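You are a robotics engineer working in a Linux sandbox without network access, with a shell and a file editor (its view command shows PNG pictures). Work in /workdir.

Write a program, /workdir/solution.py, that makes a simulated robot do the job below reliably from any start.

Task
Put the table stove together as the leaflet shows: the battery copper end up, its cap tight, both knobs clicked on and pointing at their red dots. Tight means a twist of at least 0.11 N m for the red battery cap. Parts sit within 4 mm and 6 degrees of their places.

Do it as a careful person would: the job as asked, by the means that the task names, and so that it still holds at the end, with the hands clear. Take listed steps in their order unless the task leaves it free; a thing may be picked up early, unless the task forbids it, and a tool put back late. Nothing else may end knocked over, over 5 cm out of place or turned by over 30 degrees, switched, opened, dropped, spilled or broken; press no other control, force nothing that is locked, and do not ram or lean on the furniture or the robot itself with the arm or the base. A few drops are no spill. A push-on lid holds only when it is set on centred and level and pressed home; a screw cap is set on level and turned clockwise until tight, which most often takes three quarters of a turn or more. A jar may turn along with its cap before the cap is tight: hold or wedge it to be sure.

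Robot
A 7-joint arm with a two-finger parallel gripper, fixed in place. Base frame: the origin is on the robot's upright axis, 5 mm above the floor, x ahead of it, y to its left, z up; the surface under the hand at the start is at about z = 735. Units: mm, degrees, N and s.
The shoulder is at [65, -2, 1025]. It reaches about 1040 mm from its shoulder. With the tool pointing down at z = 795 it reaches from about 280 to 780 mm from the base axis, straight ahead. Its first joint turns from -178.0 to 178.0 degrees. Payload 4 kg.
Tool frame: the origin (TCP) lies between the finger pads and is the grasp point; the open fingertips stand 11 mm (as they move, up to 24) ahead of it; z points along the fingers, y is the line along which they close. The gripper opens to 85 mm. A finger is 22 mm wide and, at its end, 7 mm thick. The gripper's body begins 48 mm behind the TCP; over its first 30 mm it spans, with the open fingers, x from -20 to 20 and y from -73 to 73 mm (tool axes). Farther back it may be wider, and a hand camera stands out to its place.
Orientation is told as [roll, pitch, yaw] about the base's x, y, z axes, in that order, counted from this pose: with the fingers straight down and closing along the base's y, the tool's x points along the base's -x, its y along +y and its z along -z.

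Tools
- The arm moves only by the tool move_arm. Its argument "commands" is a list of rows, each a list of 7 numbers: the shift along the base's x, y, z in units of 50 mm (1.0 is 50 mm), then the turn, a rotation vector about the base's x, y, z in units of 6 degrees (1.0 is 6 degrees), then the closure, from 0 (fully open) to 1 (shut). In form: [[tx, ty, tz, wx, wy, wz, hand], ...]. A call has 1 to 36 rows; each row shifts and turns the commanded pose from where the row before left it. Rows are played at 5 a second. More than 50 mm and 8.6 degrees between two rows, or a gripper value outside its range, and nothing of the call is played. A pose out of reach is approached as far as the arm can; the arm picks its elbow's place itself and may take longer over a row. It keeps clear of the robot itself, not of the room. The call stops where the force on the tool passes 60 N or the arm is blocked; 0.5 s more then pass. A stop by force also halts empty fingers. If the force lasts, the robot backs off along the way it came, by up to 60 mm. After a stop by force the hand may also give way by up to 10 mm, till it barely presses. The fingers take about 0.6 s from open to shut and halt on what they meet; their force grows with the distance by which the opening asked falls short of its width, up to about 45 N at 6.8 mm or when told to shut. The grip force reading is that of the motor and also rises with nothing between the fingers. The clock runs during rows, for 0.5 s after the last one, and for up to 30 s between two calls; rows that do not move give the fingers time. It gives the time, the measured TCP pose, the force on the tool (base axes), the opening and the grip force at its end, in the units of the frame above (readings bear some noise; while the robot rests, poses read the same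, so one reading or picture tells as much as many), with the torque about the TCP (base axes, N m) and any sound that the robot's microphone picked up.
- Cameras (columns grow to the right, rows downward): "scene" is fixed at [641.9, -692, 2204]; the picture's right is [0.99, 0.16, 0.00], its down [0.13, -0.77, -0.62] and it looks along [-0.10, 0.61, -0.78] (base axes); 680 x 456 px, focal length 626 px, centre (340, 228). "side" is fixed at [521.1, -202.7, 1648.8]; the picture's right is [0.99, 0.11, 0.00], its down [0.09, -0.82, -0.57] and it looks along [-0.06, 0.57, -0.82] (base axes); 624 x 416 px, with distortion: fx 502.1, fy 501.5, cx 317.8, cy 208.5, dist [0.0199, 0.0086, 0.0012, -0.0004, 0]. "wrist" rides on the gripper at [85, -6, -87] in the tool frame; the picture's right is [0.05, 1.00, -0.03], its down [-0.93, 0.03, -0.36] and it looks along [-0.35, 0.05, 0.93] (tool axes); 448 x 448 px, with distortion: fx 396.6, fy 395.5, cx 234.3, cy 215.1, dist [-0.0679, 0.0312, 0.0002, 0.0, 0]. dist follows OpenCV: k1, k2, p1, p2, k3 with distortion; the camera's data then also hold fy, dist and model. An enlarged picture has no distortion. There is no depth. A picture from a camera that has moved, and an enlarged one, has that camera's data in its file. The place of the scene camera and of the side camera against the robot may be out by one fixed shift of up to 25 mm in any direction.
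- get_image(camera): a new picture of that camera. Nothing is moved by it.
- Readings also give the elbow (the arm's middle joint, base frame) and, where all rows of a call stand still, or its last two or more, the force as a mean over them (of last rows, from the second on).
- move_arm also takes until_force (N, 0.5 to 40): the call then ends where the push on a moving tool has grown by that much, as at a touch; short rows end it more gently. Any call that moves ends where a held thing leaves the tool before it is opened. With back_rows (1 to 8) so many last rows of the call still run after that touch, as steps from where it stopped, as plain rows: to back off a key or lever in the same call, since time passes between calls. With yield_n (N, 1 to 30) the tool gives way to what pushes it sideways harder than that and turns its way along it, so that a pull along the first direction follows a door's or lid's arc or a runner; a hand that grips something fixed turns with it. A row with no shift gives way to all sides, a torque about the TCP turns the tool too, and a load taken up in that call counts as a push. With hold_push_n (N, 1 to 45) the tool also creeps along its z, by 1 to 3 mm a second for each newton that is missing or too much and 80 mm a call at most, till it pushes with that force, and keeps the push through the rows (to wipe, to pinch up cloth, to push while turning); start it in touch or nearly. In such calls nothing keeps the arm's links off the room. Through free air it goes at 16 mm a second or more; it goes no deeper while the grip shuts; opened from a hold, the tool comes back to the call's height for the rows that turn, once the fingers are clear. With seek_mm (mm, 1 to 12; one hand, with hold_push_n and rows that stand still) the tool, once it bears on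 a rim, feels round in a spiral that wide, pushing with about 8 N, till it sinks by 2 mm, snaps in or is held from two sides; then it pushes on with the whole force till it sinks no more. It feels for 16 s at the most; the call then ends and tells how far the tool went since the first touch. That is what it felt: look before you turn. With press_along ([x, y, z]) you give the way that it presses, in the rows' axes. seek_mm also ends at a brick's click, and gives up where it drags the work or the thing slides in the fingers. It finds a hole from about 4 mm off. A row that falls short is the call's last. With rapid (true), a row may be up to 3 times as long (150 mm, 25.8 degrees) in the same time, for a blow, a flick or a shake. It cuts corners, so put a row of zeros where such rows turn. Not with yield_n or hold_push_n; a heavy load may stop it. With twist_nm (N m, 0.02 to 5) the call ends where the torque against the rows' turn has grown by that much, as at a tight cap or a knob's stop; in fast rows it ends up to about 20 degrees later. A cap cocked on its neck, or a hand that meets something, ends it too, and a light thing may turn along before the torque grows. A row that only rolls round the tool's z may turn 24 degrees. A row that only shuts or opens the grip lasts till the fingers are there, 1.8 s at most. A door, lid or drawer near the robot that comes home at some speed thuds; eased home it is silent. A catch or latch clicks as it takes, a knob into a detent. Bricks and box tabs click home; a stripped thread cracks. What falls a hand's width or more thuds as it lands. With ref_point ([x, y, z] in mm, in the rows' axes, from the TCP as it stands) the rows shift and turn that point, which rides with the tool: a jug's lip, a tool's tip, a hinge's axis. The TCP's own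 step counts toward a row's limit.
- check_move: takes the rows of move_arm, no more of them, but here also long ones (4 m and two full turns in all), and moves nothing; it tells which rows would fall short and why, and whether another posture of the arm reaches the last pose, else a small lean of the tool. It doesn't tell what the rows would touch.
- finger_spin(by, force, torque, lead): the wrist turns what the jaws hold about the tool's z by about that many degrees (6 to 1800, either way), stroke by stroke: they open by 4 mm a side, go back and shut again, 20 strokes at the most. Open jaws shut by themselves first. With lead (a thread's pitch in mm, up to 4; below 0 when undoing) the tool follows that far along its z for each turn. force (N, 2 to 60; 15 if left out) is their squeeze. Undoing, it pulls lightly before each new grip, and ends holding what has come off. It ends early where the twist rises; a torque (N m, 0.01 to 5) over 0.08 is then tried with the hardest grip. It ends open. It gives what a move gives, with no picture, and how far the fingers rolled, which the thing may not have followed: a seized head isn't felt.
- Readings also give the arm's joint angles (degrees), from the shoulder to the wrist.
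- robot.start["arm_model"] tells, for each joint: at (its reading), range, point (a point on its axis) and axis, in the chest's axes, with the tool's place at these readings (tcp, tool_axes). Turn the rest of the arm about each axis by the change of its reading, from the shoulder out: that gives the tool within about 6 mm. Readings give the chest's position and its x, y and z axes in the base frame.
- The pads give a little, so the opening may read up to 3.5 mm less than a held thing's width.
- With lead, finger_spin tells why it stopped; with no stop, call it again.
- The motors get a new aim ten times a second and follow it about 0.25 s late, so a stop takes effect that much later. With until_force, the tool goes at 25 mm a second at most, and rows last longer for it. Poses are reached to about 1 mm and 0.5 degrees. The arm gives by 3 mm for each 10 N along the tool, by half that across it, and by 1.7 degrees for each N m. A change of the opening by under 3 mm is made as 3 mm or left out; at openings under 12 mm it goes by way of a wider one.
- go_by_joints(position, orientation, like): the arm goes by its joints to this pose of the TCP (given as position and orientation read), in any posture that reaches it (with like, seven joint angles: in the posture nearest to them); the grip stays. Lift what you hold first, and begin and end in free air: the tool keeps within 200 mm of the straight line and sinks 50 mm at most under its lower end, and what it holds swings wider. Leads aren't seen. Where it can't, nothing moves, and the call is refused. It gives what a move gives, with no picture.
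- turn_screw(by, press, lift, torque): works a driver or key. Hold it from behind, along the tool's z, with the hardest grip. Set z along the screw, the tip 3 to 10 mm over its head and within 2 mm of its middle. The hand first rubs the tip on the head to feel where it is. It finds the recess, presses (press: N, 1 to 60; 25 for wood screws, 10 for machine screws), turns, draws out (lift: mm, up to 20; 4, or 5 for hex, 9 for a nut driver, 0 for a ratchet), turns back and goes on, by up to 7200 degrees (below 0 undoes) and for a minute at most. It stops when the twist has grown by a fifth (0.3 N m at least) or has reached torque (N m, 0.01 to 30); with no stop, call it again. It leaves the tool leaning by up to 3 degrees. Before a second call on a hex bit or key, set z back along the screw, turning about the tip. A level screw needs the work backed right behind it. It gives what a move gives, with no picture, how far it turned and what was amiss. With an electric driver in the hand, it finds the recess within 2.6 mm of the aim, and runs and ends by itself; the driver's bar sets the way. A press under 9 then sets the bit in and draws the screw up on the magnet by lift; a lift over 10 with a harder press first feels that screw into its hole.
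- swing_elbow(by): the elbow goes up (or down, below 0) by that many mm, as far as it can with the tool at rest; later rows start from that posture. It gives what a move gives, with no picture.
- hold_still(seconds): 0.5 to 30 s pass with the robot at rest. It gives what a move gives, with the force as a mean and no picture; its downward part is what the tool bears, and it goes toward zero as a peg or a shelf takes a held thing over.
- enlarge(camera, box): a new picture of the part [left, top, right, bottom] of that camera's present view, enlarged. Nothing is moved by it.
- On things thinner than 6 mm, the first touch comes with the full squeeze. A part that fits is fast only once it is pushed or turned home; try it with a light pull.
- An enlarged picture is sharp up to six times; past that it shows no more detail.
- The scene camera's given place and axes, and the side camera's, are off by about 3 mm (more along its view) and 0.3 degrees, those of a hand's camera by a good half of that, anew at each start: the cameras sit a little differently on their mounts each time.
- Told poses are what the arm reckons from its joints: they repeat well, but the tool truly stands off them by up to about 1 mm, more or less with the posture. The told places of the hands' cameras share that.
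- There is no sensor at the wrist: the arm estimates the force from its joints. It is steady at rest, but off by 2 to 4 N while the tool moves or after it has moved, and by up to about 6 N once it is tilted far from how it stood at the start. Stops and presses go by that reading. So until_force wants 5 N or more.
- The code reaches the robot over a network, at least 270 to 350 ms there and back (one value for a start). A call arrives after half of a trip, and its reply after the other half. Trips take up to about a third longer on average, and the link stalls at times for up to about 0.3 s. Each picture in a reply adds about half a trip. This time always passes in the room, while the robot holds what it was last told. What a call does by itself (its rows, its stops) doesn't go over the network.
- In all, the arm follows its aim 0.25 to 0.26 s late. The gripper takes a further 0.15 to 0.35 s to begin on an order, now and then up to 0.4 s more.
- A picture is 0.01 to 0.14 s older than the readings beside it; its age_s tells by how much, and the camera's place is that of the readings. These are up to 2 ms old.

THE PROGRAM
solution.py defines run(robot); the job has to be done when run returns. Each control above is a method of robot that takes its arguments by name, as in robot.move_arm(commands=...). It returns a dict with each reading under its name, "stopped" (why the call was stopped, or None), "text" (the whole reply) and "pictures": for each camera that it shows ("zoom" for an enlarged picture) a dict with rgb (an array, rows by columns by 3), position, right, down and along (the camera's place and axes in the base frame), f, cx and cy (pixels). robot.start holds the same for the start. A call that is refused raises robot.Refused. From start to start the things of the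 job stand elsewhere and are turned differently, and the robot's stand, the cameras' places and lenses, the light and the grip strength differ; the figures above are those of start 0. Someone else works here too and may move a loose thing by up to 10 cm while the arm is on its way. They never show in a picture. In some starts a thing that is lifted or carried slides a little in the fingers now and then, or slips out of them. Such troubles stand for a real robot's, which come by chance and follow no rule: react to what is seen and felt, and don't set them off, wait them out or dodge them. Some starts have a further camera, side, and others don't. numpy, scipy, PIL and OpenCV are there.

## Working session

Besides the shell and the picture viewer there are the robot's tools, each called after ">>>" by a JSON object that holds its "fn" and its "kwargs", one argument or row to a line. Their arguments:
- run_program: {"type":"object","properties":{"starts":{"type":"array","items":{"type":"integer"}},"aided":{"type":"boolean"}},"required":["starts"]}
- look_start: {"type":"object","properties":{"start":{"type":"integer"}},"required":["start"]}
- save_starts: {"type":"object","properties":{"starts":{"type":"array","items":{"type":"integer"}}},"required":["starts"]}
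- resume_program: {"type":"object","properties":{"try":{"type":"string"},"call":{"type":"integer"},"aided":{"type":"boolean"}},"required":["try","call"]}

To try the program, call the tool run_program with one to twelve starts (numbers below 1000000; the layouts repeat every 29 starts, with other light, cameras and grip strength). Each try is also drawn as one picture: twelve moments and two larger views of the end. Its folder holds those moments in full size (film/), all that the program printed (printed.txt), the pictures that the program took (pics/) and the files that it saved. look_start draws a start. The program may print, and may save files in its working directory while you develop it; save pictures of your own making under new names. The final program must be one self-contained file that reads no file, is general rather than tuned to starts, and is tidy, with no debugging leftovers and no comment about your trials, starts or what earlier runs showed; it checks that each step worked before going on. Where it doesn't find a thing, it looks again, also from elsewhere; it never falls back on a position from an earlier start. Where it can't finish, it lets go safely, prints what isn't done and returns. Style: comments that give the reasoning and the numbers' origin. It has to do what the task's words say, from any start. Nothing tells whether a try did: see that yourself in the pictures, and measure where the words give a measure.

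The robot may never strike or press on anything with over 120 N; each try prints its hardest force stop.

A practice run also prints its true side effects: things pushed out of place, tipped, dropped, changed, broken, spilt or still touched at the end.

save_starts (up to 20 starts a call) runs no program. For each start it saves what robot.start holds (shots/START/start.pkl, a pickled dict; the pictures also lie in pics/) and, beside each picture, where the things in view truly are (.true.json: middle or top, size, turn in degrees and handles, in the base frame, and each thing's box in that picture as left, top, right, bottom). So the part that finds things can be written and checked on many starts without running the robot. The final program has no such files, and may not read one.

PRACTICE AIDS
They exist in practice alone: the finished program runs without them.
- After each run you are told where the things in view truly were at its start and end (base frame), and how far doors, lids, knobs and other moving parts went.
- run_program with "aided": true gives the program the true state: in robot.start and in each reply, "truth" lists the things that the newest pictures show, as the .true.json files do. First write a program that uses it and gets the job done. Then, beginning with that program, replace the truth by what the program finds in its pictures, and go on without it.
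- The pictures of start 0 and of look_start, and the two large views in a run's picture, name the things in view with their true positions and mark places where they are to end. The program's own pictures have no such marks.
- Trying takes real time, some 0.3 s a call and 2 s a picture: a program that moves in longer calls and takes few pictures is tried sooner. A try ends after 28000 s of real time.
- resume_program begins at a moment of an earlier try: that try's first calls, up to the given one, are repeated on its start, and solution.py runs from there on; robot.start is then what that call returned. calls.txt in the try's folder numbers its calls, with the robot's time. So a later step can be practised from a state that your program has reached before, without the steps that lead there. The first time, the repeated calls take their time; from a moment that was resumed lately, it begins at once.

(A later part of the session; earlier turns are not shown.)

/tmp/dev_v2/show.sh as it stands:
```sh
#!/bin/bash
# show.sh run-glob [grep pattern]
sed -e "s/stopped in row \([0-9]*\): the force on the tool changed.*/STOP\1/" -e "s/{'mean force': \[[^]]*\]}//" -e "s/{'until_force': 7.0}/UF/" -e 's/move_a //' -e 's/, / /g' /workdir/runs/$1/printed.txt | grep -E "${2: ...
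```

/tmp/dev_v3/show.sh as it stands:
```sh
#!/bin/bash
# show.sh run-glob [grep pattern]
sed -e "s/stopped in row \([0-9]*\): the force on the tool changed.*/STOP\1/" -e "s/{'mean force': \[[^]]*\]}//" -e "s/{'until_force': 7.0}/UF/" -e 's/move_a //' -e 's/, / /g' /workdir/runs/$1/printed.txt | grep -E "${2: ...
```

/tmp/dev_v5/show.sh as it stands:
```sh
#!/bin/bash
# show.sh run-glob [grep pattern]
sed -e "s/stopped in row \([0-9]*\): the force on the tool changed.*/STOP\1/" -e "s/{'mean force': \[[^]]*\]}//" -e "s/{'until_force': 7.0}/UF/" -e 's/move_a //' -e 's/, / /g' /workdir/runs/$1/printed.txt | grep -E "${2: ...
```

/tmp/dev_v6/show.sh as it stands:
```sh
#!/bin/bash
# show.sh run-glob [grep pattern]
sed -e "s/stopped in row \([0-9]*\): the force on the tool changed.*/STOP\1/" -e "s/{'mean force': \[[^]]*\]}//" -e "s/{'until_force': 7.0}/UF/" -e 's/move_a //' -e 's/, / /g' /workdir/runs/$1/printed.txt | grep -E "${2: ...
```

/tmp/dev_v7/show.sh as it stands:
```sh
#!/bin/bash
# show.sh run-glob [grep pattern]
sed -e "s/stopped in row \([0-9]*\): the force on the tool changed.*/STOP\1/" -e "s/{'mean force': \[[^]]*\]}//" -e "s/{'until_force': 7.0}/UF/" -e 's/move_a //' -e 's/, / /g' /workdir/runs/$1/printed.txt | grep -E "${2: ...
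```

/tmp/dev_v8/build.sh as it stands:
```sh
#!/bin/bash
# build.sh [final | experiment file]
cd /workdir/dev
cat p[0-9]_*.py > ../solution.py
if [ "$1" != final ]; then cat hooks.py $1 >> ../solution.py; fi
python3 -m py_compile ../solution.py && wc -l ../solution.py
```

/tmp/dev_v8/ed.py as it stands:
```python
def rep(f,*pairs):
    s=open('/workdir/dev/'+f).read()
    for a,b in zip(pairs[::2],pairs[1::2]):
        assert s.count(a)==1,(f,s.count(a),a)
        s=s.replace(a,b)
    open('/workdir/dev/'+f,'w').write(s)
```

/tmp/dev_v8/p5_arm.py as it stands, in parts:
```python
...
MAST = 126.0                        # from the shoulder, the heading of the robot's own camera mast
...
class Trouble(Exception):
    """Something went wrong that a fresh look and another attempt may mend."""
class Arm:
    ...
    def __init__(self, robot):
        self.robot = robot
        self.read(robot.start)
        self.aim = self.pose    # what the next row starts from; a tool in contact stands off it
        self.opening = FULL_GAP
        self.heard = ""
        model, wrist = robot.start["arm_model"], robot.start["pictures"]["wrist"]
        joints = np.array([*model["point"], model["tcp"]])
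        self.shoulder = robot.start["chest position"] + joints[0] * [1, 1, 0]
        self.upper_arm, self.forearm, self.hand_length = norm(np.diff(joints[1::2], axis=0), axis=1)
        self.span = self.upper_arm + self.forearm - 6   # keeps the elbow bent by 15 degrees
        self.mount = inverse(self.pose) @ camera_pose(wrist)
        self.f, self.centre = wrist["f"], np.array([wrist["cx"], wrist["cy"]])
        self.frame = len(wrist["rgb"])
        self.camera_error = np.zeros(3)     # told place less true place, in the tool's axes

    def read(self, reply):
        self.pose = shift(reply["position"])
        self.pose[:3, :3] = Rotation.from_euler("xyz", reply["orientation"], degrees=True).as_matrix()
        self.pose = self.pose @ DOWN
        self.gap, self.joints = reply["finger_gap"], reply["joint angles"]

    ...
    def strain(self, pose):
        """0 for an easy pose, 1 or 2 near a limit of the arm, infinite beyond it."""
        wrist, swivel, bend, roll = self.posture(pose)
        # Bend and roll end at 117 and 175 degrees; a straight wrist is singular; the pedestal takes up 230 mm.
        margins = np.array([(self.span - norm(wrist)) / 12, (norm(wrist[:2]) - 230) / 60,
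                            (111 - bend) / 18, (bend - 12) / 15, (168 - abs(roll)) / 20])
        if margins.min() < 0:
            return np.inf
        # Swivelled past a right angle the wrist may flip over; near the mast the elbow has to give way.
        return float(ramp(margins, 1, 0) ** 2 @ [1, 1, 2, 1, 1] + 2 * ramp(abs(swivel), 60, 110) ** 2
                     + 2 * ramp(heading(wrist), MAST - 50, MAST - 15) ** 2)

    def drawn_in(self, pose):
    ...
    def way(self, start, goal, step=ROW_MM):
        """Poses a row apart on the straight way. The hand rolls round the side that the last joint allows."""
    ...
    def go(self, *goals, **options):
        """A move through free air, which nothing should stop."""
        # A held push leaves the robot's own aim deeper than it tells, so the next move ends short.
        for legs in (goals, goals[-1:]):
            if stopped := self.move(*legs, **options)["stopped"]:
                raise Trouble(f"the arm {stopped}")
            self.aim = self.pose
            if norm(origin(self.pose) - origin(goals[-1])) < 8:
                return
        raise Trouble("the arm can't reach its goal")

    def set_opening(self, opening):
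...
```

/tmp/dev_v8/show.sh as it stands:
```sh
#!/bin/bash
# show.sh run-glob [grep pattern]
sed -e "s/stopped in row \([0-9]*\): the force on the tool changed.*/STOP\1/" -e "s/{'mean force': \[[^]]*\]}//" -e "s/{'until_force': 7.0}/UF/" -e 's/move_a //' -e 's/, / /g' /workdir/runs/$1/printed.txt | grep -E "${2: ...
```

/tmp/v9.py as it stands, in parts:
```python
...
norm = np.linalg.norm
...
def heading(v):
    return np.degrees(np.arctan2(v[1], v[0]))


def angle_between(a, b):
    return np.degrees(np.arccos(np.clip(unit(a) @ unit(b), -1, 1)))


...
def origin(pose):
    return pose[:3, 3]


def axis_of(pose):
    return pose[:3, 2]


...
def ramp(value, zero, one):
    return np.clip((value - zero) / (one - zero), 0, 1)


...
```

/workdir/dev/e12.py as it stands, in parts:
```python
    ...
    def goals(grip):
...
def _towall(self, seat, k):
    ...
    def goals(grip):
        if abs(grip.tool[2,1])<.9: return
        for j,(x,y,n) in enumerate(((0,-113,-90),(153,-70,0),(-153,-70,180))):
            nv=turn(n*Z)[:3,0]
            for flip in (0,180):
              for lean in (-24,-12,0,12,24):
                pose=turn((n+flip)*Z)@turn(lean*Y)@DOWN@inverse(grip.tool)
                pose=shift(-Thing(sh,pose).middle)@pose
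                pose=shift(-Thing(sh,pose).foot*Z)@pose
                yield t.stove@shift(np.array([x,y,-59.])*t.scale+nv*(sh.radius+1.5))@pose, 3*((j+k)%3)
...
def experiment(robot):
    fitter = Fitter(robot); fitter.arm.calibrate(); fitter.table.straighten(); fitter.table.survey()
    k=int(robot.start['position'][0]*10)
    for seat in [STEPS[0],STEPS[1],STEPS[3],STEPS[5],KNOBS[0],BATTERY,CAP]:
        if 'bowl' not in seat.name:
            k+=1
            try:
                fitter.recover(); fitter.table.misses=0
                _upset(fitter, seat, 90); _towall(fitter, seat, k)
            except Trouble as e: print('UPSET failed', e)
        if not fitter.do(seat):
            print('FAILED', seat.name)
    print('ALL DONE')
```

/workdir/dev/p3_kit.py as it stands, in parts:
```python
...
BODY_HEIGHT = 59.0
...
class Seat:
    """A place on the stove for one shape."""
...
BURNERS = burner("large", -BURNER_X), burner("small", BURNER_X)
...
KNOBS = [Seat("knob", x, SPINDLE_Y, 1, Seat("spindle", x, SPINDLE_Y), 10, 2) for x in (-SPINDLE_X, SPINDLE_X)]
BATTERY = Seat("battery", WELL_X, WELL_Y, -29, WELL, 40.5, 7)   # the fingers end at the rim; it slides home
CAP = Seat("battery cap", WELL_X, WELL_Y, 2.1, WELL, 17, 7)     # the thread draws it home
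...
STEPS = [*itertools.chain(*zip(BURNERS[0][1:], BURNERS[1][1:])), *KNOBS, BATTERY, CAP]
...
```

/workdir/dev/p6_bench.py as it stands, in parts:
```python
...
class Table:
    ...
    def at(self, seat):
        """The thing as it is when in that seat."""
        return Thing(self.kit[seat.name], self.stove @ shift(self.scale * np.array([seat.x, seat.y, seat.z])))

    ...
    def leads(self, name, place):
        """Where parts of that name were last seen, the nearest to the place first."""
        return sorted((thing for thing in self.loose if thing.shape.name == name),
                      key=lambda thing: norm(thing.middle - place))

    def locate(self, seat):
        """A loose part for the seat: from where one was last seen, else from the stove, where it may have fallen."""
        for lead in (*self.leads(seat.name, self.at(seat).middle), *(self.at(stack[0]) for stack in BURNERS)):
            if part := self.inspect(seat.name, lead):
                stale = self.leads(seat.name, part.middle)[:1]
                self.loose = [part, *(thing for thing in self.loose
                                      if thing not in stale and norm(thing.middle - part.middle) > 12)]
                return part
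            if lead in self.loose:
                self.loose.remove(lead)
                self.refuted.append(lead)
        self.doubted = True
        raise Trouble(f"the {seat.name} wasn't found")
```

```bash
cd /workdir/dev; for s in 0 3 7 12; do echo == $s; ./show.sh 045_start$s . 150 | awk '/^  plan/{p=$0} /> set_aside/{print p; k=1; c=0; next} k&&/^   #/{c++; if(c==2||c==3) print} k&&/err\[/{print; k=0}' | grep -A3 -E "'cost (9|1[0-9])\." ; done
```

```text
== 0
  plan 2.4s ('cost 9.15' 'width 18.5' 'lean pick 9 drop 0' array([15.1 13.7  9.3]))
   #227 400.2 n12 UF p[696.8 191.8 784.3] o[0.0 -0.3 125.7] F[-0.2 -0.4 0.6] T[0.0 -0.14 0.09] g17.9/45.1 j[ 17  69 -63]  
   #228 401.7 n1  p[696.6 191.8 783.1] o[0.0 -0.3 125.7] F[-0.7 -0.5 0.2] T[0.02 -0.13 0.07] g30.4/0.0 j[ 17  68 -63]  
  v59 inspect small burner head q0.16 s1.00 c1.0 at[701.5 195.5 765.8] tilt 96.8 d[3.4 5.4 1.8] [ 3.8 -5.7  5.3] err[ 18.5 -14.5   0.8] truetilt 90
--
  plan 1.8s ('cost 11.96' 'width 48.3' 'lean pick 35 drop 0' array([25.5 -1.9 24.2]))
   #566 1026.6 n12 UF p[2.8 669.4 776.7] o[-0.1 0.0 -119.8] F[-1.1 -1.7 1.5] T[0.09 -0.16 -0.08] g46.7/44.3 j[ 12  68 -29]  
   #567 1028.1 n1  p[3.0 668.9 774.6] o[0.0 -0.2 -119.8] F[-0.7 -1.0 -1.7] T[0.06 -0.23 -0.04] g60.4/0.0 j[ 12  68 -29]  
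  v138 inspect battery q0.74 s1.00 c1.0 at[  0.1 670.4 744.8] tilt 90.4 d[-1.7  2.7 -6.3] [0.1 0.2 1.4] err[-2.9  1.4 -6.2] truetilt 90
== 3
  plan 2.0s ('cost 9.67' 'width 18.4' 'lean pick 0 drop 0' array([-10.1  17.5   9.2]))
   #432 682.3 n12 UF p[594.7 -3.2 782.8] o[-0.1 0.0 150.0] F[-0.2 0.0 2.3] T[-0.06 -0.13 -0.09] g17.9/40.5 j[ 18  48 -16] STOP12
   #433 683.8 n1  p[594.7 -3.2 782.8] o[-0.1 0.0 150.0] F[-0.2 0.1 2.1] T[-0.07 -0.11 -0.1] g30.4/0.2 j[ 18  48 -16]  
  v126 inspect small burner head q0.53 s1.00 c1.0 at[597.6  -2.8 762.4] tilt 91.0 d[ 2.9  0.3 -0.2] [ 0.8 -0.4 -0.5] err[ 2.6  1.2 -0.6] truetilt 90
--
  plan 1.5s ('cost 10.89' 'width 48.0' 'lean pick 3 drop 0' array([-16.4  15.6  24. ]))
   #1213 1935.4 n12 UF p[79.4 662.5 769.3] o[-0.2 0.0 -120.2] F[-0.2 1.0 2.7] T[-0.24 -0.02 -0.01] g47.6/40.5 j[-10  66 -33]  
   #1214 1937.0 n1  p[79.4 662.5 768.1] o[-0.1 0.0 -120.2] F[0.3 1.3 -0.1] T[-0.17 -0.03 -0.21] g60.5/0.1 j[-10  65 -33]  
  v310 inspect battery q0.72 s1.00 c1.0 at[ 84.2 670.  745.5] tilt 90.2 d[ 1.7  1.9 -2. ] [0.  0.  0.1] err[ 1.2  3.  -3.5] truetilt 90
--
  plan 3.1s ('cost 9.10' 'width 20.9' 'lean pick 3 drop 0' array([16.7 11.3 10.4]))
   #1421 2337.2 n12 UF p[83.3 667.0 778.9] o[-0.4 -0.1 126.3] F[1.8 -1.2 6.2] T[-0.13 -0.08 -0.11] g20.7/40.4 j[  22   68 -132]  
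   #1422 2339.1 n1  p[83.3 666.8 778.8] o[-0.3 -0.1 126.3] F[1.9 0.9 1.2] T[-0.1 0.07 -0.16] g32.8/0.1 j[  22   68 -132]  
  v350 inspect battery cap q0.34 s1.00 c0.0 at[ 89.4 669.7 757.7] tilt 76.0 d[ 6.4  2.  -1. ] [-8.9 11.5 -5.9] err[-4.6 18.7  0.7] truetilt 90
== 7
  plan 2.2s ('cost 9.16' 'width 18.0' 'lean pick 7 drop 0' array([-15.4  13.3   9. ]))
   #197 356.7 n12 UF p[70.2 546.2 789.6] o[-0.1 0.1 -96.2] F[-2.1 -1.6 0.9] T[0.38 -0.21 0.05] g17.6/46.2 j[-27  52 -25]  
   #198 358.2 n1  p[70.6 545.9 789.5] o[-0.2 0.1 -95.7] F[-1.8 -2.1 -0.5] T[0.33 -0.19 0.07] g29.9/0.1 j[-27  52 -24]  
  v68 inspect small burner head q0.00 s1.00 c0.7 at[-65.7 370.2 765.7] tilt 75.6 d[ 0.4  0.  -0.2] [ 0.1  0.2 -0.2] err[ 91.3 -27.8 745.7] truetilt 90
--
  plan 1.4s ('cost 10.81' 'width 46.9' 'lean pick 5 drop 0' array([-18.7   7.9  23.4]))
   #1686 2706.7 n12 UF p[73.0 537.8 774.1] o[-0.2 -0.1 -71.8] F[0.0 -1.8 1.2] T[0.13 0.24 0.04] g46.8/46.4 j[-5 46 16]  
   #1687 2708.2 n1  p[72.9 538.0 773.4] o[0.2 0.1 -72.3] F[-0.3 -0.9 -0.3] T[0.04 0.08 0.08] g59.0/0.1 j[-5 45 15]  
  v408 inspect battery q0.62 s1.00 c0.9 at[ 67.9 548.4 755.1] tilt 89.8 d[-2.9  4.3  0.2] [ 0.1 -0.4 -1.6] err[-1.1  0.4 -1.9] truetilt 90
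== 12
  plan 2.4s ('cost 9.05' 'width 19.0' 'lean pick 10 drop 0' array([-16.4 -12.1   9.5]))
   #218 390.2 n12 UF p[645.2 -72.8 799.8] o[-0.1 0.2 -120.0] F[0.1 0.7 -2.0] T[-0.4 -0.08 0.16] g18.9/40.5 j[24 58 82]  
   #219 391.5 n1  p[645.3 -72.7 800.0] o[0.2 -0.2 -120.0] F[0.8 -1.2 -0.5] T[-0.1 -0.03 0.07] g30.7/0.0 j[24 58 82]  
  v53 inspect small burner head q0.17 s1.00 c1.0 at[645.8 -70.6 778.9] tilt 100.3 d[-0.6  0.1 -0.7] [4.8 9.  7.8] err[-15.2 -24.6  -1.1] truetilt 90
--
  plan 1.0s ('cost 9.24' 'width 49.7' 'lean pick 7 drop 0' array([-13.5 -12.   24.8]))
   #723 1307.4 n12 UF p[113.4 521.6 784.1] o[-0.1 0.1 -23.9] F[2.3 -0.4 4.4] T[-0.28 0.24 0.03] g49.3/41.0 j[-25  48  52]  
   #724 1308.9 n1  p[113.0 521.4 782.0] o[0.1 -0.3 -23.9] F[0.1 -0.2 -0.3] T[-0.16 -0.13 -0.03] g62.0/0.1 j[-24  48  52]  
  v160 inspect battery q0.81 s1.00 c1.0 at[114.3 522.8 763.6] tilt 91.5 d[ 2.6  0.5 -2.5] [-1.3  0.6 -0.1] err[ 1.3  0.8 -1.4] truetilt 90
--
  plan 3.4s ('cost 10.02' 'width 21.6' 'lean pick 5 drop 0' array([21.   3.9 10.8]))
   #809 1501.2 n12 UF p[118.3 525.9 795.3] o[-0.2 -0.1 -150.2] F[-0.2 -4.1 6.8] T[0.13 -0.11 0.0] g21.7/41.0 j[ -6  47 -58]  
   #810 1503.2 n1  p[118.4 525.6 795.4] o[0.0 -0.1 -150.3] F[0.2 -1.3 1.4] T[-0.01 -0.14 0.02] g33.5/0.2 j[ -6  47 -58]  
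  v182 inspect battery cap q0.61 s1.00 c1.0 at[116.  524.5 774.7] tilt 91.9 d[ 4.   2.1 -0.5] [1.5 0.8 0.4] err[0.  0.5 1.7] truetilt 90
```

```bash
cd /workdir/dev && export OMP_NUM_THREADS=1 OPENBLAS_NUM_THREADS=1 && python3 - <<'EOF'
from ed import rep
rep('p5_arm.py',
'''        self.heard = ""
        model,''','''        self.heard = ""
        self.unreached = []     # poses of which the arm fell short, though they seemed within its limits
        model,''',
'''        # Swivelled past a right angle the wrist may flip over; near the mast the elbow has to give way.
        return float(ramp(margins, 1, 0) ** 2 @ [1, 1, 2, 1, 1] + 2 * ramp(abs(swivel), 60, 110) ** 2
                     + 2 * ramp(heading(wrist), MAST - 50, MAST - 15) ** 2)
''','''        failures = sum(norm(origin(pose) - origin(other)) < 100 and angle_between(axis_of(pose), axis_of(other)) < 8
                       for other in self.unreached)
        # Swivelled past a right angle the wrist may flip over; near the mast the elbow has to give way.
        return float(ramp(margins, 1, 0) ** 2 @ [1, 1, 2, 1, 1] + 2 * ramp(abs(swivel), 60, 110) ** 2
                     + 2 * ramp(heading(wrist), MAST - 50, MAST - 15) ** 2 + failures)
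''',
'''                return
        raise Trouble("the arm can't reach its goal")''','''                return
        self.unreached.append(goals[-1])
        raise Trouble("the arm can't reach its goal")''')
rep('p6_bench.py',
'''        for lead in (*self.leads(seat.name, self.at(seat).middle), *(self.at(stack[0]) for stack in BURNERS)):
''','''        nooks = [stack[0] for stack in BURNERS]
        if self.misses > 1:     # the stove's walls hide what lies at their foot from the wide views
            nooks += [Seat(seat.name, x, y, -BODY_HEIGHT) for x, y in ((0, -130), (170, 0), (-170, 0), (0, 130))]
        for lead in (*self.leads(seat.name, self.at(seat).middle), *map(self.at, nooks)):
''')
s=open('e12.py').read().replace("[STEPS[0],STEPS[1],STEPS[3],STEPS[5],KNOBS[0],BATTERY,CAP]","[STEPS[0],STEPS[1],BATTERY,CAP]").replace("((0,-113,-90),(153,-70,0),(-153,-70,180))","((90,-113,-90),(153,-70,0),(-100,-113,-90))")
open('e12.py','w').write(s)
EOF
./build.sh e12.py; grep -n "can't reach" -B3 ../runs/045_start7/printed.txt | cut -c1-330
```

```text
1863 ../solution.py
1304-> set_aside  #1357
1305-   #1358 2133.0 move_a n27  p[404.1, 534.3, 815.1] o[-0.4, 12.6, 138.9] F[-0.7, -5.7, 22.3] T[-0.1, 0.25, -0.06] g23.8/47.0 j[ 44  72 -88]  
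1306-   #1359 2134.3 move_a n2  p[404.6, 534.8, 814.8] o[-1.0, 12.2, 138.6] F[-1.0, -8.3, 42.2] T[-0.34, 0.19, -0.02] g23.8/47.0 j[ 44  71 -88]  
1307:UPSET failed the arm can't reach its goal
--
1800-> set_aside  #1747
1801-   #1748 2848.8 move_a n23  p[406.7, 532.9, 814.4] o[-0.5, 12.1, 139.1] F[-2.1, -5.2, 21.5] T[0.05, 0.0, -0.03] g20.5/47.3 j[  12   68 -102]  
1802-   #1749 2850.1 move_a n2  p[404.7, 531.1, 813.3] o[-0.6, 12.2, 138.5] F[-3.3, -10.2, 41.8] T[-0.41, 0.18, 0.09] g20.5/46.5 j[  12   68 -103]  
1803:UPSET failed the arm can't reach its goal
```

>>> {"fn": "run_program", "kwargs": {
  "starts": [3,7,9,18],
  "aided": true
}}

```text
start 3: the program ran to its end; ended at 1352 s after 832 calls; force stops 0; side effects: none; picture: runs/046_start3/film.png
truly, at the start (base frame, mm): table stove middle [379.0, 328.0, 772.0], turned -56.0 degrees; drip bowl middle [83.0, 666.0, 750.0], turned -20.0 degrees; large burner head middle [143.0, 553.0, 751.0], turned -112.0 degrees; large flame ring middle [324.0, 635.0, 748.0], turned 150.0 degrees; large burner lid middle [241.0, 566.0, 749.0], turned 34.0 degrees; iron pot stand middle [211.0, 670.0, 770.0], turned 24.0 degrees; drip bowl middle [594.0, -3.0, 750.0], turned 167.0 degrees; small burner head middle [746.0, 239.0, 741.0], turned -73.0 degrees; small flame ring middle [535.0, 96.0, 748.0], turned -176.0 degrees; small burner lid middle [573.0, 165.0, 749.0], turned 31.0 degrees; iron pot stand middle [729.0, 116.0, 770.0], turned -125.0 degrees; battery middle [462.0, 6.0, 766.0], turned -77.0 degrees; stove knob middle [81.0, 449.0, 755.0], turned 177.0 degrees; stove knob middle [433.0, 91.0, 755.0], turned -9.0 degrees; red battery cap middle [518.0, -56.0, 753.0], turned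 -138.0 degrees; green draining board middle [180.0, 605.0, 737.0], turned -61.0 degrees
truly, at the end (base frame, mm): table stove middle [379.0, 328.0, 772.0], turned -56.0 degrees; drip bowl middle [361.0, 405.0, 798.0], turned -45.0 degrees; large burner head middle [143.0, 553.0, 751.0], turned -112.0 degrees; large flame ring middle [324.0, 635.0, 748.0], turned 150.0 degrees; large burner lid middle [241.0, 566.0, 749.0], turned 34.0 degrees; iron pot stand middle [211.0, 670.0, 770.0], turned 24.0 degrees; drip bowl middle [444.0, 283.0, 798.0], turned -159.0 degrees; small burner head middle [746.0, 239.0, 741.0], turned -73.0 degrees; small flame ring middle [535.0, 96.0, 748.0], turned -176.0 degrees; small burner lid middle [573.0, 165.0, 749.0], turned 31.0 degrees; iron pot stand middle [729.0, 116.0, 770.0], turned -125.0 degrees; battery middle [331.0, 186.0, 739.0], turned 35.0 degrees; stove knob middle [81.0, 449.0, 755.0], turned 177.0 degrees; stove knob middle [433.0, 91.0, 755.0], turned -9.0 degrees; red battery cap middle [385.0, 188.0, 803.0], turned -147.0 degrees; grey draining board middle [605.0, 91.0, 737.0], turned -50.0 degrees
                                                                                                                                                                                                                                                                                                                                                                                                                                                                                                                                                                                                                                                                                                                                                                                                                                                                                                                                                                                                                                                                                                                                                                                                                                                                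                                                                                                                                                                                                                                                                                                                                                                                                                                                                                                                                                                                                                                                                                                                                                                                                                                                                                                                                                                                                                                                                                                                                                                                                                                                                                           
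 END calls 832 t 1351.5 cpu 256 mem 607

start 7: the program ran to its end; ended at 1035 s after 594 calls; force stops 0; side effects: none; picture: runs/046_start7/film.png
truly, at the start (base frame, mm): table stove middle [503.0, 445.0, 779.0], turned -131.0 degrees; drip bowl middle [71.0, 545.0, 757.0], turned 39.0 degrees; large burner head middle [380.0, 565.0, 757.0], turned -132.0 degrees; large flame ring middle [211.0, 513.0, 756.0], turned 97.0 degrees; large burner lid middle [254.0, 461.0, 757.0], turned -151.0 degrees; iron pot stand middle [282.0, 744.0, 777.0], turned 105.0 degrees; drip bowl middle [718.0, 151.0, 757.0], turned -29.0 degrees; small burner head middle [680.0, 319.0, 759.0], turned -115.0 degrees; small flame ring middle [637.0, 239.0, 756.0], turned -103.0 degrees; small burner lid middle [686.0, 49.0, 757.0], turned -52.0 degrees; iron pot stand middle [825.0, 252.0, 777.0], turned -175.0 degrees; battery middle [644.0, 180.0, 774.0], turned 85.0 degrees; stove knob middle [212.0, 390.0, 762.0], turned -125.0 degrees; stove knob middle [546.0, 128.0, 762.0], turned 116.0 degrees; red battery cap middle [616.0, 75.0, 761.0], turned 124.0 degrees
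truly, at the end (base frame, mm): table stove middle [503.0, 445.0, 779.0], turned -131.0 degrees; drip bowl middle [477.0, 371.0, 804.0], turned 0.0 degrees; large burner head middle [380.0, 565.0, 757.0], turned -132.0 degrees; large flame ring middle [211.0, 513.0, 756.0], turned 97.0 degrees; large burner lid middle [254.0, 461.0, 757.0], turned -151.0 degrees; iron pot stand middle [282.0, 744.0, 777.0], turned 105.0 degrees; drip bowl middle [573.0, 481.0, 804.0], turned 21.0 degrees; small burner head middle [680.0, 319.0, 759.0], turned -115.0 degrees; small flame ring middle [637.0, 239.0, 756.0], turned -103.0 degrees; small burner lid middle [686.0, 49.0, 757.0], turned -52.0 degrees; iron pot stand middle [825.0, 252.0, 777.0], turned -175.0 degrees; battery middle [373.0, 404.0, 793.0], turned -41.0 degrees; stove knob middle [213.0, 390.0, 762.0], turned -125.0 degrees; stove knob middle [546.0, 128.0, 762.0], turned 116.0 degrees; red battery cap middle [372.0, 405.0, 810.0], turned 86.0 degrees; green draining board middle [225.0, 591.0, 745.0], turned -41.0 degrees
                                                                                                                                                                                                                                                                                                                                                                                                                                                                                                                                                                                                                                                                                                                                                                                                                                                                                                                                                                                                                                                                                                                                                                                                                                                                                                                                                   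                                                                                                                                                                                                                                                                                                                                                                                                                                                                                                                                                                                                                                                                                                                                                                                                                                                                                                                                                                                                                                                                                                                                                                                                        
 END calls 594 t 1034.5 cpu 159 mem 534

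start 9: the program ran to its end; ended at 1206 s after 690 calls; force stops 0; side effects: none; picture: runs/046_start9/film.png
truly, at the start (base frame, mm): table stove middle [404.0, 426.0, 790.0], turned -39.0 degrees; drip bowl middle [35.0, 667.0, 767.0], turned 95.0 degrees; large burner head middle [390.0, 705.0, 758.0], turned 63.0 degrees; large flame ring middle [151.0, 533.0, 766.0], turned -46.0 degrees; large burner lid middle [269.0, 585.0, 767.0], turned 109.0 degrees; iron pot stand middle [293.0, 795.0, 784.0], turned 21.0 degrees; drip bowl middle [708.0, 111.0, 767.0], turned -66.0 degrees; small burner head middle [663.0, 492.0, 758.0], turned 89.0 degrees; small flame ring middle [656.0, 299.0, 766.0], turned -48.0 degrees; small burner lid middle [696.0, 241.0, 767.0], turned 19.0 degrees; iron pot stand middle [793.0, 358.0, 788.0], turned 63.0 degrees; battery middle [523.0, 142.0, 773.0], turned -133.0 degrees; stove knob middle [147.0, 455.0, 772.0], turned -83.0 degrees; stove knob middle [507.0, 229.0, 772.0], turned 104.0 degrees; red battery cap middle [602.0, 78.0, 760.0], turned -133.0 degrees
truly, at the end (base frame, mm): table stove middle [403.0, 426.0, 790.0], turned -39.0 degrees; drip bowl middle [364.0, 497.0, 817.0], turned 57.0 degrees; large burner head middle [390.0, 705.0, 758.0], turned 63.0 degrees; large flame ring middle [151.0, 533.0, 766.0], turned -46.0 degrees; large burner lid middle [269.0, 585.0, 767.0], turned 109.0 degrees; iron pot stand middle [293.0, 795.0, 784.0], turned 21.0 degrees; drip bowl middle [482.0, 400.0, 817.0], turned -24.0 degrees; small burner head middle [663.0, 492.0, 758.0], turned 89.0 degrees; small flame ring middle [656.0, 300.0, 766.0], turned -48.0 degrees; small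 burner lid middle [697.0, 241.0, 767.0], turned 18.0 degrees; iron pot stand middle [794.0, 358.0, 788.0], turned 63.0 degrees; battery middle [451.0, 289.0, 805.0], turned -110.0 degrees; stove knob middle [147.0, 455.0, 772.0], turned -83.0 degrees; stove knob middle [557.0, 196.0, 772.0], turned 104.0 degrees; red battery cap middle [450.0, 289.0, 823.0], turned 115.0 degrees; grey draining board middle [669.0, 250.0, 754.0], turned -41.0 degrees
                                                                                                                                                                                                                                                                                                                                                                                                                                                                                                                                                                                                                                                                                                                                                                                                                                                                                                                                                                                                                                                                                                                                                                                                                                                                                                                                                                                                                                                                                                                                                                                                                                                                                                                                                                                                                                                                                                                                                                                                                         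                                                                                                                                                                                                                                                                                                                                                                                                                                                                                                                                  
 END calls 690 t 1205.8 cpu 288 mem 574

start 18: the program ran to its end; ended at 962 s after 492 calls; force stops 0; side effects: none; picture: runs/046_start18/film.png
truly, at the start (base frame, mm): table stove middle [360.0, 459.0, 780.0], turned -30.0 degrees; drip bowl middle [-50.0, 511.0, 756.0], turned -179.0 degrees; large burner head middle [176.0, 542.0, 758.0], turned -44.0 degrees; large flame ring middle [172.0, 626.0, 755.0], turned -65.0 degrees; large burner lid middle [236.0, 697.0, 756.0], turned 84.0 degrees; iron pot stand middle [119.0, 736.0, 777.0], turned 80.0 degrees; drip bowl middle [683.0, 238.0, 756.0], turned 96.0 degrees; small burner head middle [658.0, 497.0, 749.0], turned 13.0 degrees; small flame ring middle [603.0, 268.0, 755.0], turned 127.0 degrees; small burner lid middle [544.0, 165.0, 756.0], turned -88.0 degrees; iron pot stand middle [769.0, 394.0, 777.0], turned 40.0 degrees; battery middle [654.0, 115.0, 773.0], turned 163.0 degrees; stove knob middle [91.0, 462.0, 761.0], turned -135.0 degrees; stove knob middle [517.0, 222.0, 761.0], turned -94.0 degrees; red battery cap middle [669.0, 99.0, 760.0], turned 87.0 degrees
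truly, at the end (base frame, mm): table stove middle [360.0, 459.0, 780.0], turned -30.0 degrees; drip bowl middle [310.0, 521.0, 806.0], turned 152.0 degrees; large burner head middle [175.0, 542.0, 758.0], turned -44.0 degrees; large flame ring middle [172.0, 626.0, 755.0], turned -65.0 degrees; large burner lid middle [236.0, 697.0, 756.0], turned 84.0 degrees; iron pot stand middle [119.0, 736.0, 777.0], turned 80.0 degrees; drip bowl middle [439.0, 448.0, 806.0], turned 126.0 degrees; small burner head middle [658.0, 497.0, 749.0], turned 13.0 degrees; small flame ring middle [603.0, 268.0, 755.0], turned 127.0 degrees; small burner lid middle [544.0, 165.0, 756.0], turned -88.0 degrees; iron pot stand middle [769.0, 394.0, 777.0], turned 40.0 degrees; battery middle [427.0, 335.0, 795.0], turned 43.0 degrees; stove knob middle [91.0, 462.0, 761.0], turned -135.0 degrees; stove knob middle [517.0, 222.0, 761.0], turned -94.0 degrees; red battery cap middle [427.0, 335.0, 812.0], turned 130.0 degrees; grey draining board middle [643.0, 280.0, 745.0], turned -30.0 degrees
                                                                                                                                                                                                                                                                                                                                                                                                                                                                                                                                                                                                                                                                                                                                                                                                                                                                                                                                                                                                                                                                                                                                                                                                                                                                                                                                                          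                                                                                                                                                                                                                                                                                                                                                                                                                                                                                                                                                                                                                                                                                                                                                                                                                                                                                                                                                                                                                                                                                                                                                                                                  
 END calls 492 t 961.9 cpu 144 mem 604
```

```bash
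cd /workdir/dev; for d in ../runs/046_*; do echo == $d; ./show.sh $(basename $d) '^[A-Za-z]|> do b|  plan' 100 | tail -n +3; done
```

```text
== ../runs/046_start18
UPSET battery 90 cost 6.4
TOWALL battery cost 11.8 [191.8 416.  747.3]
> do battery #123
battery: the arm can't reach its goal
battery: the battery wasn't found
  plan 1.4s ('cost 10.30' 'width 48.2' 'lean pick 5 drop 0' array([-19.7   3.4  24.1]))
  plan 1.0s ('cost 2.65' 'width 13.4' 'lean pick 31 drop 57' array([-24.    0.   49.3]))
  plan 2.8s ('cost 0.54' 'width 13.4' 'lean pick 0 drop 0' array([-0.   0.  60.5]))
UPSET battery cap 90 cost 4.7
TOWALL battery cap cost 10.1 [467.4 304.  755.2]
> do battery cap #347
  plan 2.8s ('cost 10.36' 'width 21.0' 'lean pick 10 drop 0' array([ -0.6 -18.4  10.5]))
  plan 2.2s ('cost 2.04' 'width 29.3' 'lean pick 17 drop 45' array([16.4 -9.5 13.2]))
  plan 1.6s ('cost 0.52' 'width 29.3' 'lean pick 0 drop 0' array([-0.  -0.  30.8]))
The battery cap is tight at 0.32 N m.
ALL DONE
== ../runs/046_start3
UPSET battery 90 cost 6.5
TOWALL battery cost 13.1 [315.8 204.6 739.3]
> do battery #125
battery: the battery wasn't found
battery: the battery wasn't found
battery: the hand can't get at the battery
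battery: the battery wasn't found
battery: the hand can't get at the battery
  plan 1.0s ('cost 2.68' 'width 13.3' 'lean pick 15 drop 72' array([ -6.5 -24.2  41.9]))
battery: the battery is no longer where it was
battery: the hand can't get at the battery
battery: the hand can't get at the battery
battery: the hand can't get at the battery
battery: the hand can't get at the battery
FAILED battery
UPSET battery cap 90 cost 5.0
TOWALL battery cap cost 10.8 [222.6 330.  747.2]
> do battery cap #647
battery cap: the battery cap wasn't found
  plan 2.7s ('cost 10.51' 'width 20.9' 'lean pick 2 drop 0' array([  5.8 -24.6  10.4]))
  plan 2.5s ('cost 3.49' 'width 29.2' 'lean pick 56 drop 36' array([  4.6 -17.1  27.9]))
The battery cap is tight at 0.15 N m.
ALL DONE
== ../runs/046_start7
UPSET battery 90 cost 6.4
TOWALL battery cost 11.1 [330.7 384.1 746.6]
> do battery #125
battery: the battery wasn't found
  plan 1.2s ('cost 10.56' 'width 46.9' 'lean pick 8 drop 0' array([-20.9   2.8  23.4]))
  plan 0.8s ('cost 2.76' 'width 13.0' 'lean pick 38 drop 51' array([-22.1  -5.9  50.5]))
  plan 3.2s ('cost 0.13' 'width 13.0' 'lean pick 0 drop 0' array([ 0.   0.  59.3]))
UPSET battery cap 90 cost 4.7
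TOWALL battery cap cost 9.8 [357.1 467.5 754.4]
> do battery cap #334
battery cap: the battery cap wasn't found
  plan 2.6s ('cost 2.87' 'width 28.5' 'lean pick 34 drop 33' array([ 6.3 23.5 17.1]))
battery cap: the fingers didn't get down to the battery cap
  plan 2.8s ('cost 9.30' 'width 20.4' 'lean pick 3 drop 0' array([-13.2 -15.3  10.2]))
  plan 0.3s ('cost 4.91' 'width 28.5' 'lean pick 55 drop 36' array([ 9.  15.6 28. ]))
battery cap: the battery cap isn't tight
The battery cap is tight at 0.39 N m.
ALL DONE
== ../runs/046_start9
drip bowl: the arm stopped in row 6: the held thing left the tool; the commanded pose is now the mea
  plan 0.9s ('cost 0.69' 'width 3.5' 'lean pick 22 drop 22' array([-54.1 -14.5  30.3]))
UPSET battery 90 cost 6.7
TOWALL battery cost 10.8 [503.2 283.3 755.6]
> do battery #139
battery: the battery wasn't found
  plan 1.7s ('cost 11.77' 'width 49.7' 'lean pick 32 drop 0' array([23.1 10.2 24.8]))
battery: the fingers missed the battery
  plan 1.7s ('cost 11.48' 'width 49.7' 'lean pick 26 drop 0' array([21.9 11.7 24.8]))
battery: the fingers didn't get down to the battery
battery: the hand can't get at the battery
  plan 1.9s ('cost 11.77' 'width 49.7' 'lean pick 32 drop 0' array([23.1 10.2 24.8]))
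battery: the fingers missed the battery
  plan 1.9s ('cost 13.34' 'width 49.7' 'lean pick 43 drop 0' array([30.4  2.7 24.8]))
battery: the fingers missed the battery
  plan 1.7s ('cost 10.70' 'width 49.7' 'lean pick 3 drop 0' array([19.3 13.3 24.8]))
  plan 0.9s ('cost 2.54' 'width 13.8' 'lean pick 21 drop 69' array([12.4 21.5 46. ]))
  plan 2.5s ('cost 0.00' 'width 13.8' 'lean pick 0 drop 0' array([ 0.   0.  61.7]))
UPSET battery cap 90 cost 5.5
TOWALL battery cap cost 10.0 [383.2 270.4 763.8]
> do battery cap #439
battery cap: the battery cap wasn't found
  plan 2.5s ('cost 9.01' 'width 21.6' 'lean pick 3 drop 0' array([-17.1  10.7  10.8]))
  plan 1.7s ('cost 1.70' 'width 30.2' 'lean pick 9 drop 51' array([-13.3  13.3  13. ]))
  plan 1.4s ('cost 0.00' 'width 30.2' 'lean pick 0 drop 0' array([-0.  -0.  31.1]))
The battery cap is tight at 0.27 N m.
ALL DONE
```

```bash
cd /workdir/dev; ./show.sh 046_start9 . 170 | grep -B5 "fingers missed\|didn't get down" | grep -v "^--" | head -26; echo; ./show.sh 046_start3 . 170 | grep -B4 "can't get at" | grep -v "^--" | head -16; ./show.sh 046_start18 . 280 | grep -B2 "can't reach"
```

```text
  plan 1.7s ('cost 11.77' 'width 49.7' 'lean pick 32 drop 0' array([23.1 10.2 24.8]))
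   #222 368.4 n18  p[516.0 237.7 819.3] o[-1.5 -32.0 141.3] F[-1.0 1.6 1.4] T[-0.05 -0.15 0.09] g62.3/0.0 j[ 28  84 -27]  
  v52 pick battery q0.64 s1.00 c1.0 at[498.2 255.5 765.4] tilt 94.8 d[ 8.2 -6.8  6.7] [ 2.9 -2.1 -8.1] err[ 9.2 -4.5  9.4] truetilt 90
   #224 371.8 n4 UF p[504.7 245.8 787.6] o[-5.7 -32.5 134.9] F[0.5 -1.4 2.2] T[0.23 0.02 0.03] g62.3/0.0 j[ 28  74 -23]  
   #225 373.7 n1  p[504.9 245.8 788.0] o[-5.7 -32.5 134.9] F[0.6 -1.3 1.9] T[0.23 0.03 0.03] g0.0/21.6 j[ 28  74 -23]  
battery: the fingers missed the battery
> plan  #232
  plan 1.7s ('cost 11.48' 'width 49.7' 'lean pick 26 drop 0' array([21.9 11.7 24.8]))
   #233 390.1 n9  p[511.1 243.5 815.4] o[-0.3 -26.0 140.0] F[-0.5 0.7 -0.7] T[0.0 0.01 0.09] g61.9/0.1 j[  6  70 -41]  
  v55 pick battery q0.70 s1.00 c1.0 at[481.5 266.5 748.9] tilt 92.8 d[-8.   4.4 -3.4] [ 1.8 -1.5 -4.1] err[-7.5  6.5 -7.1] truetilt 90
   #235 393.7 n3 UF p[493.3 253.3 781.8] o[-3.4 -25.7 137.6] F[-0.9 0.0 1.6] T[-0.09 -0.36 -0.07] g61.9/0.1 j[  4  59 -38] STOP2
battery: the fingers didn't get down to the battery
  plan 1.9s ('cost 11.77' 'width 49.7' 'lean pick 32 drop 0' array([23.1 10.2 24.8]))
   #293 482.5 n15  p[518.2 238.4 816.8] o[1.7 -31.9 139.3] F[-1.3 -1.0 2.5] T[0.02 -0.27 -0.01] g61.9/0.0 j[ -1  77 -43]  
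  v67 pick battery q0.64 s1.00 c1.0 at[495.9 257.2 763.1] tilt 95.2 d[ 5.9 -2.4  6.7] [ 5.2 -4.7 -9.1] err[ 6.9 -2.8  7.1] truetilt 90
   #295 485.9 n4 UF p[501.5 248.3 786.3] o[-6.0 -31.9 134.6] F[-0.3 1.4 1.9] T[-0.21 -0.09 0.17] g61.9/0.0 j[ -4  59 -38]  
   #296 487.8 n1  p[501.7 248.2 786.4] o[-6.0 -31.8 134.6] F[-0.2 1.5 2.0] T[-0.24 -0.09 0.18] g0.0/29.8 j[ -4  59 -38]  
battery: the fingers missed the battery
  v70 pick battery q0.50 s1.00 c0.8 at[487.  262.1 754.6] tilt 89.7 d[ 3.6  0.9 -0. ] [-0.5  0.4  0.6] err[-2.   2.1 -1.4] truetilt 90
  v70 pick battery q0.50 s1.00 c0.8 at[487.2 262.  754.7] tilt 89.8 d[0.8 6.  0.1] [-0.5  0.4  0.5] err[-1.8  2.  -1.3] truetilt 90
  v70 pick battery q0.51 s1.00 c0.9 at[494.7 257.1 758. ] tilt 91.7 d[2.4 1.1 3.3] [ 1.  -0.8 -4.6] err[ 5.7 -2.9  2. ] truetilt 90
   #305 506.1 n3 UF p[505.4 245.3 784.6] o[-2.3 -43.1 137.0] F[0.5 -0.5 2.5] T[-0.04 -0.03 0.13] g61.9/0.1 j[ -5  76 -38]  
   #306 508.0 n1  p[505.8 245.0 784.2] o[-2.3 -43.0 137.0] F[-0.1 0.3 0.9] T[0.01 0.08 0.12] g0.0/22.3 j[ -5  76 -38]  
battery: the fingers missed the battery

  v76 measure_part battery q0.77 s0.71 c1.0 at[331.7 187.7 737.7] tilt 89.2 d[  0.7  -1.4 -13.8] [-13.2  -9.2   0.8] err[ 0.7  1.7 -1.3] truetilt 90
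  v76 search battery q0.34 s0.90 c0.3 at[344.3 169.2 766.4] tilt 18.5  err[ 13.3 -16.8  27.4] truetilt 90
  v76 search battery q0.82 s0.71 c1.0 at[331.6 187.9 736.8] tilt 88.6  err[ 0.6  1.9 -2.2] truetilt 90
> plan  #296
battery: the hand can't get at the battery
  v127 measure_part battery q0.85 s1.00 c1.0 at[333.  188.3 735.2] tilt 90.1 d[0.4 0.4 0.1] [-0.2 -0.1 -0.8] err[ 2.   2.3 -3.8] truetilt 90
  v127 search battery q0.32 s1.00 c0.4 at[336.  166.4 765.1] tilt 17.5  err[  5.  -19.6  26.1] truetilt 90
  v127 search battery q0.86 s1.00 c1.0 at[333.  188.2 735.3] tilt 90.0  err[ 2.   2.2 -3.7] truetilt 90
> plan  #479
battery: the hand can't get at the battery
  v145 measure_part battery q0.89 s1.00 c1.0 at[332.4 185.5 736.7] tilt 91.2 d[-2.2  2.   4.4] [1.2 0.9 0.3] err[ 1.4 -0.5 -2.3] truetilt 90
  v145 search battery q0.31 s1.00 c0.8 at[333.3 182.8 759.8] tilt 10.2  err[ 2.3 -3.2 20.8] truetilt 90
  v145 search battery q0.88 s1.00 c1.0 at[332.3 185.5 736.9] tilt 91.3  err[ 1.3 -0.5 -2.1] truetilt 90
> plan  #522
battery: the hand can't get at the battery
  v169 measure_part battery q0.83 s1.00 c1.0 at[332.1 187.7 737.1] tilt 88.5 d[ 0.  -0.4  2.5] [-5.3 -3.7 -1.4] err[ 1.1  1.7 -1.9] truetilt 90
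   #135 239.0 n9  p[-73.0 324.5 911.5] o[-13.7 4.6 -134.4] F[-3.2 1.2 -1.3] T[-0.01 -0.24 -0.19] g85.3/0.0 j[-44  30 -82]  {'out of reach approached as far as the arm can': "row 7 (row 7: the arm would meet the robot's body; short by 12.0 mm and 1.0 degrees)"}
   #136 240.1 n2  p[-73.4 323.2 911.8] o[-13.6 4.4 -134.8] F[-4.2 3.8 0.2] T[-0.46 -0.46 -0.18] g85.3/0.1 j[-44  30 -82]  {'out of reach approached as far as the arm can': "row 1 (row 1: the arm would meet the robot's body; short by 11.0 mm and 1.0 degrees)"}
battery: the arm can't reach its goal
```

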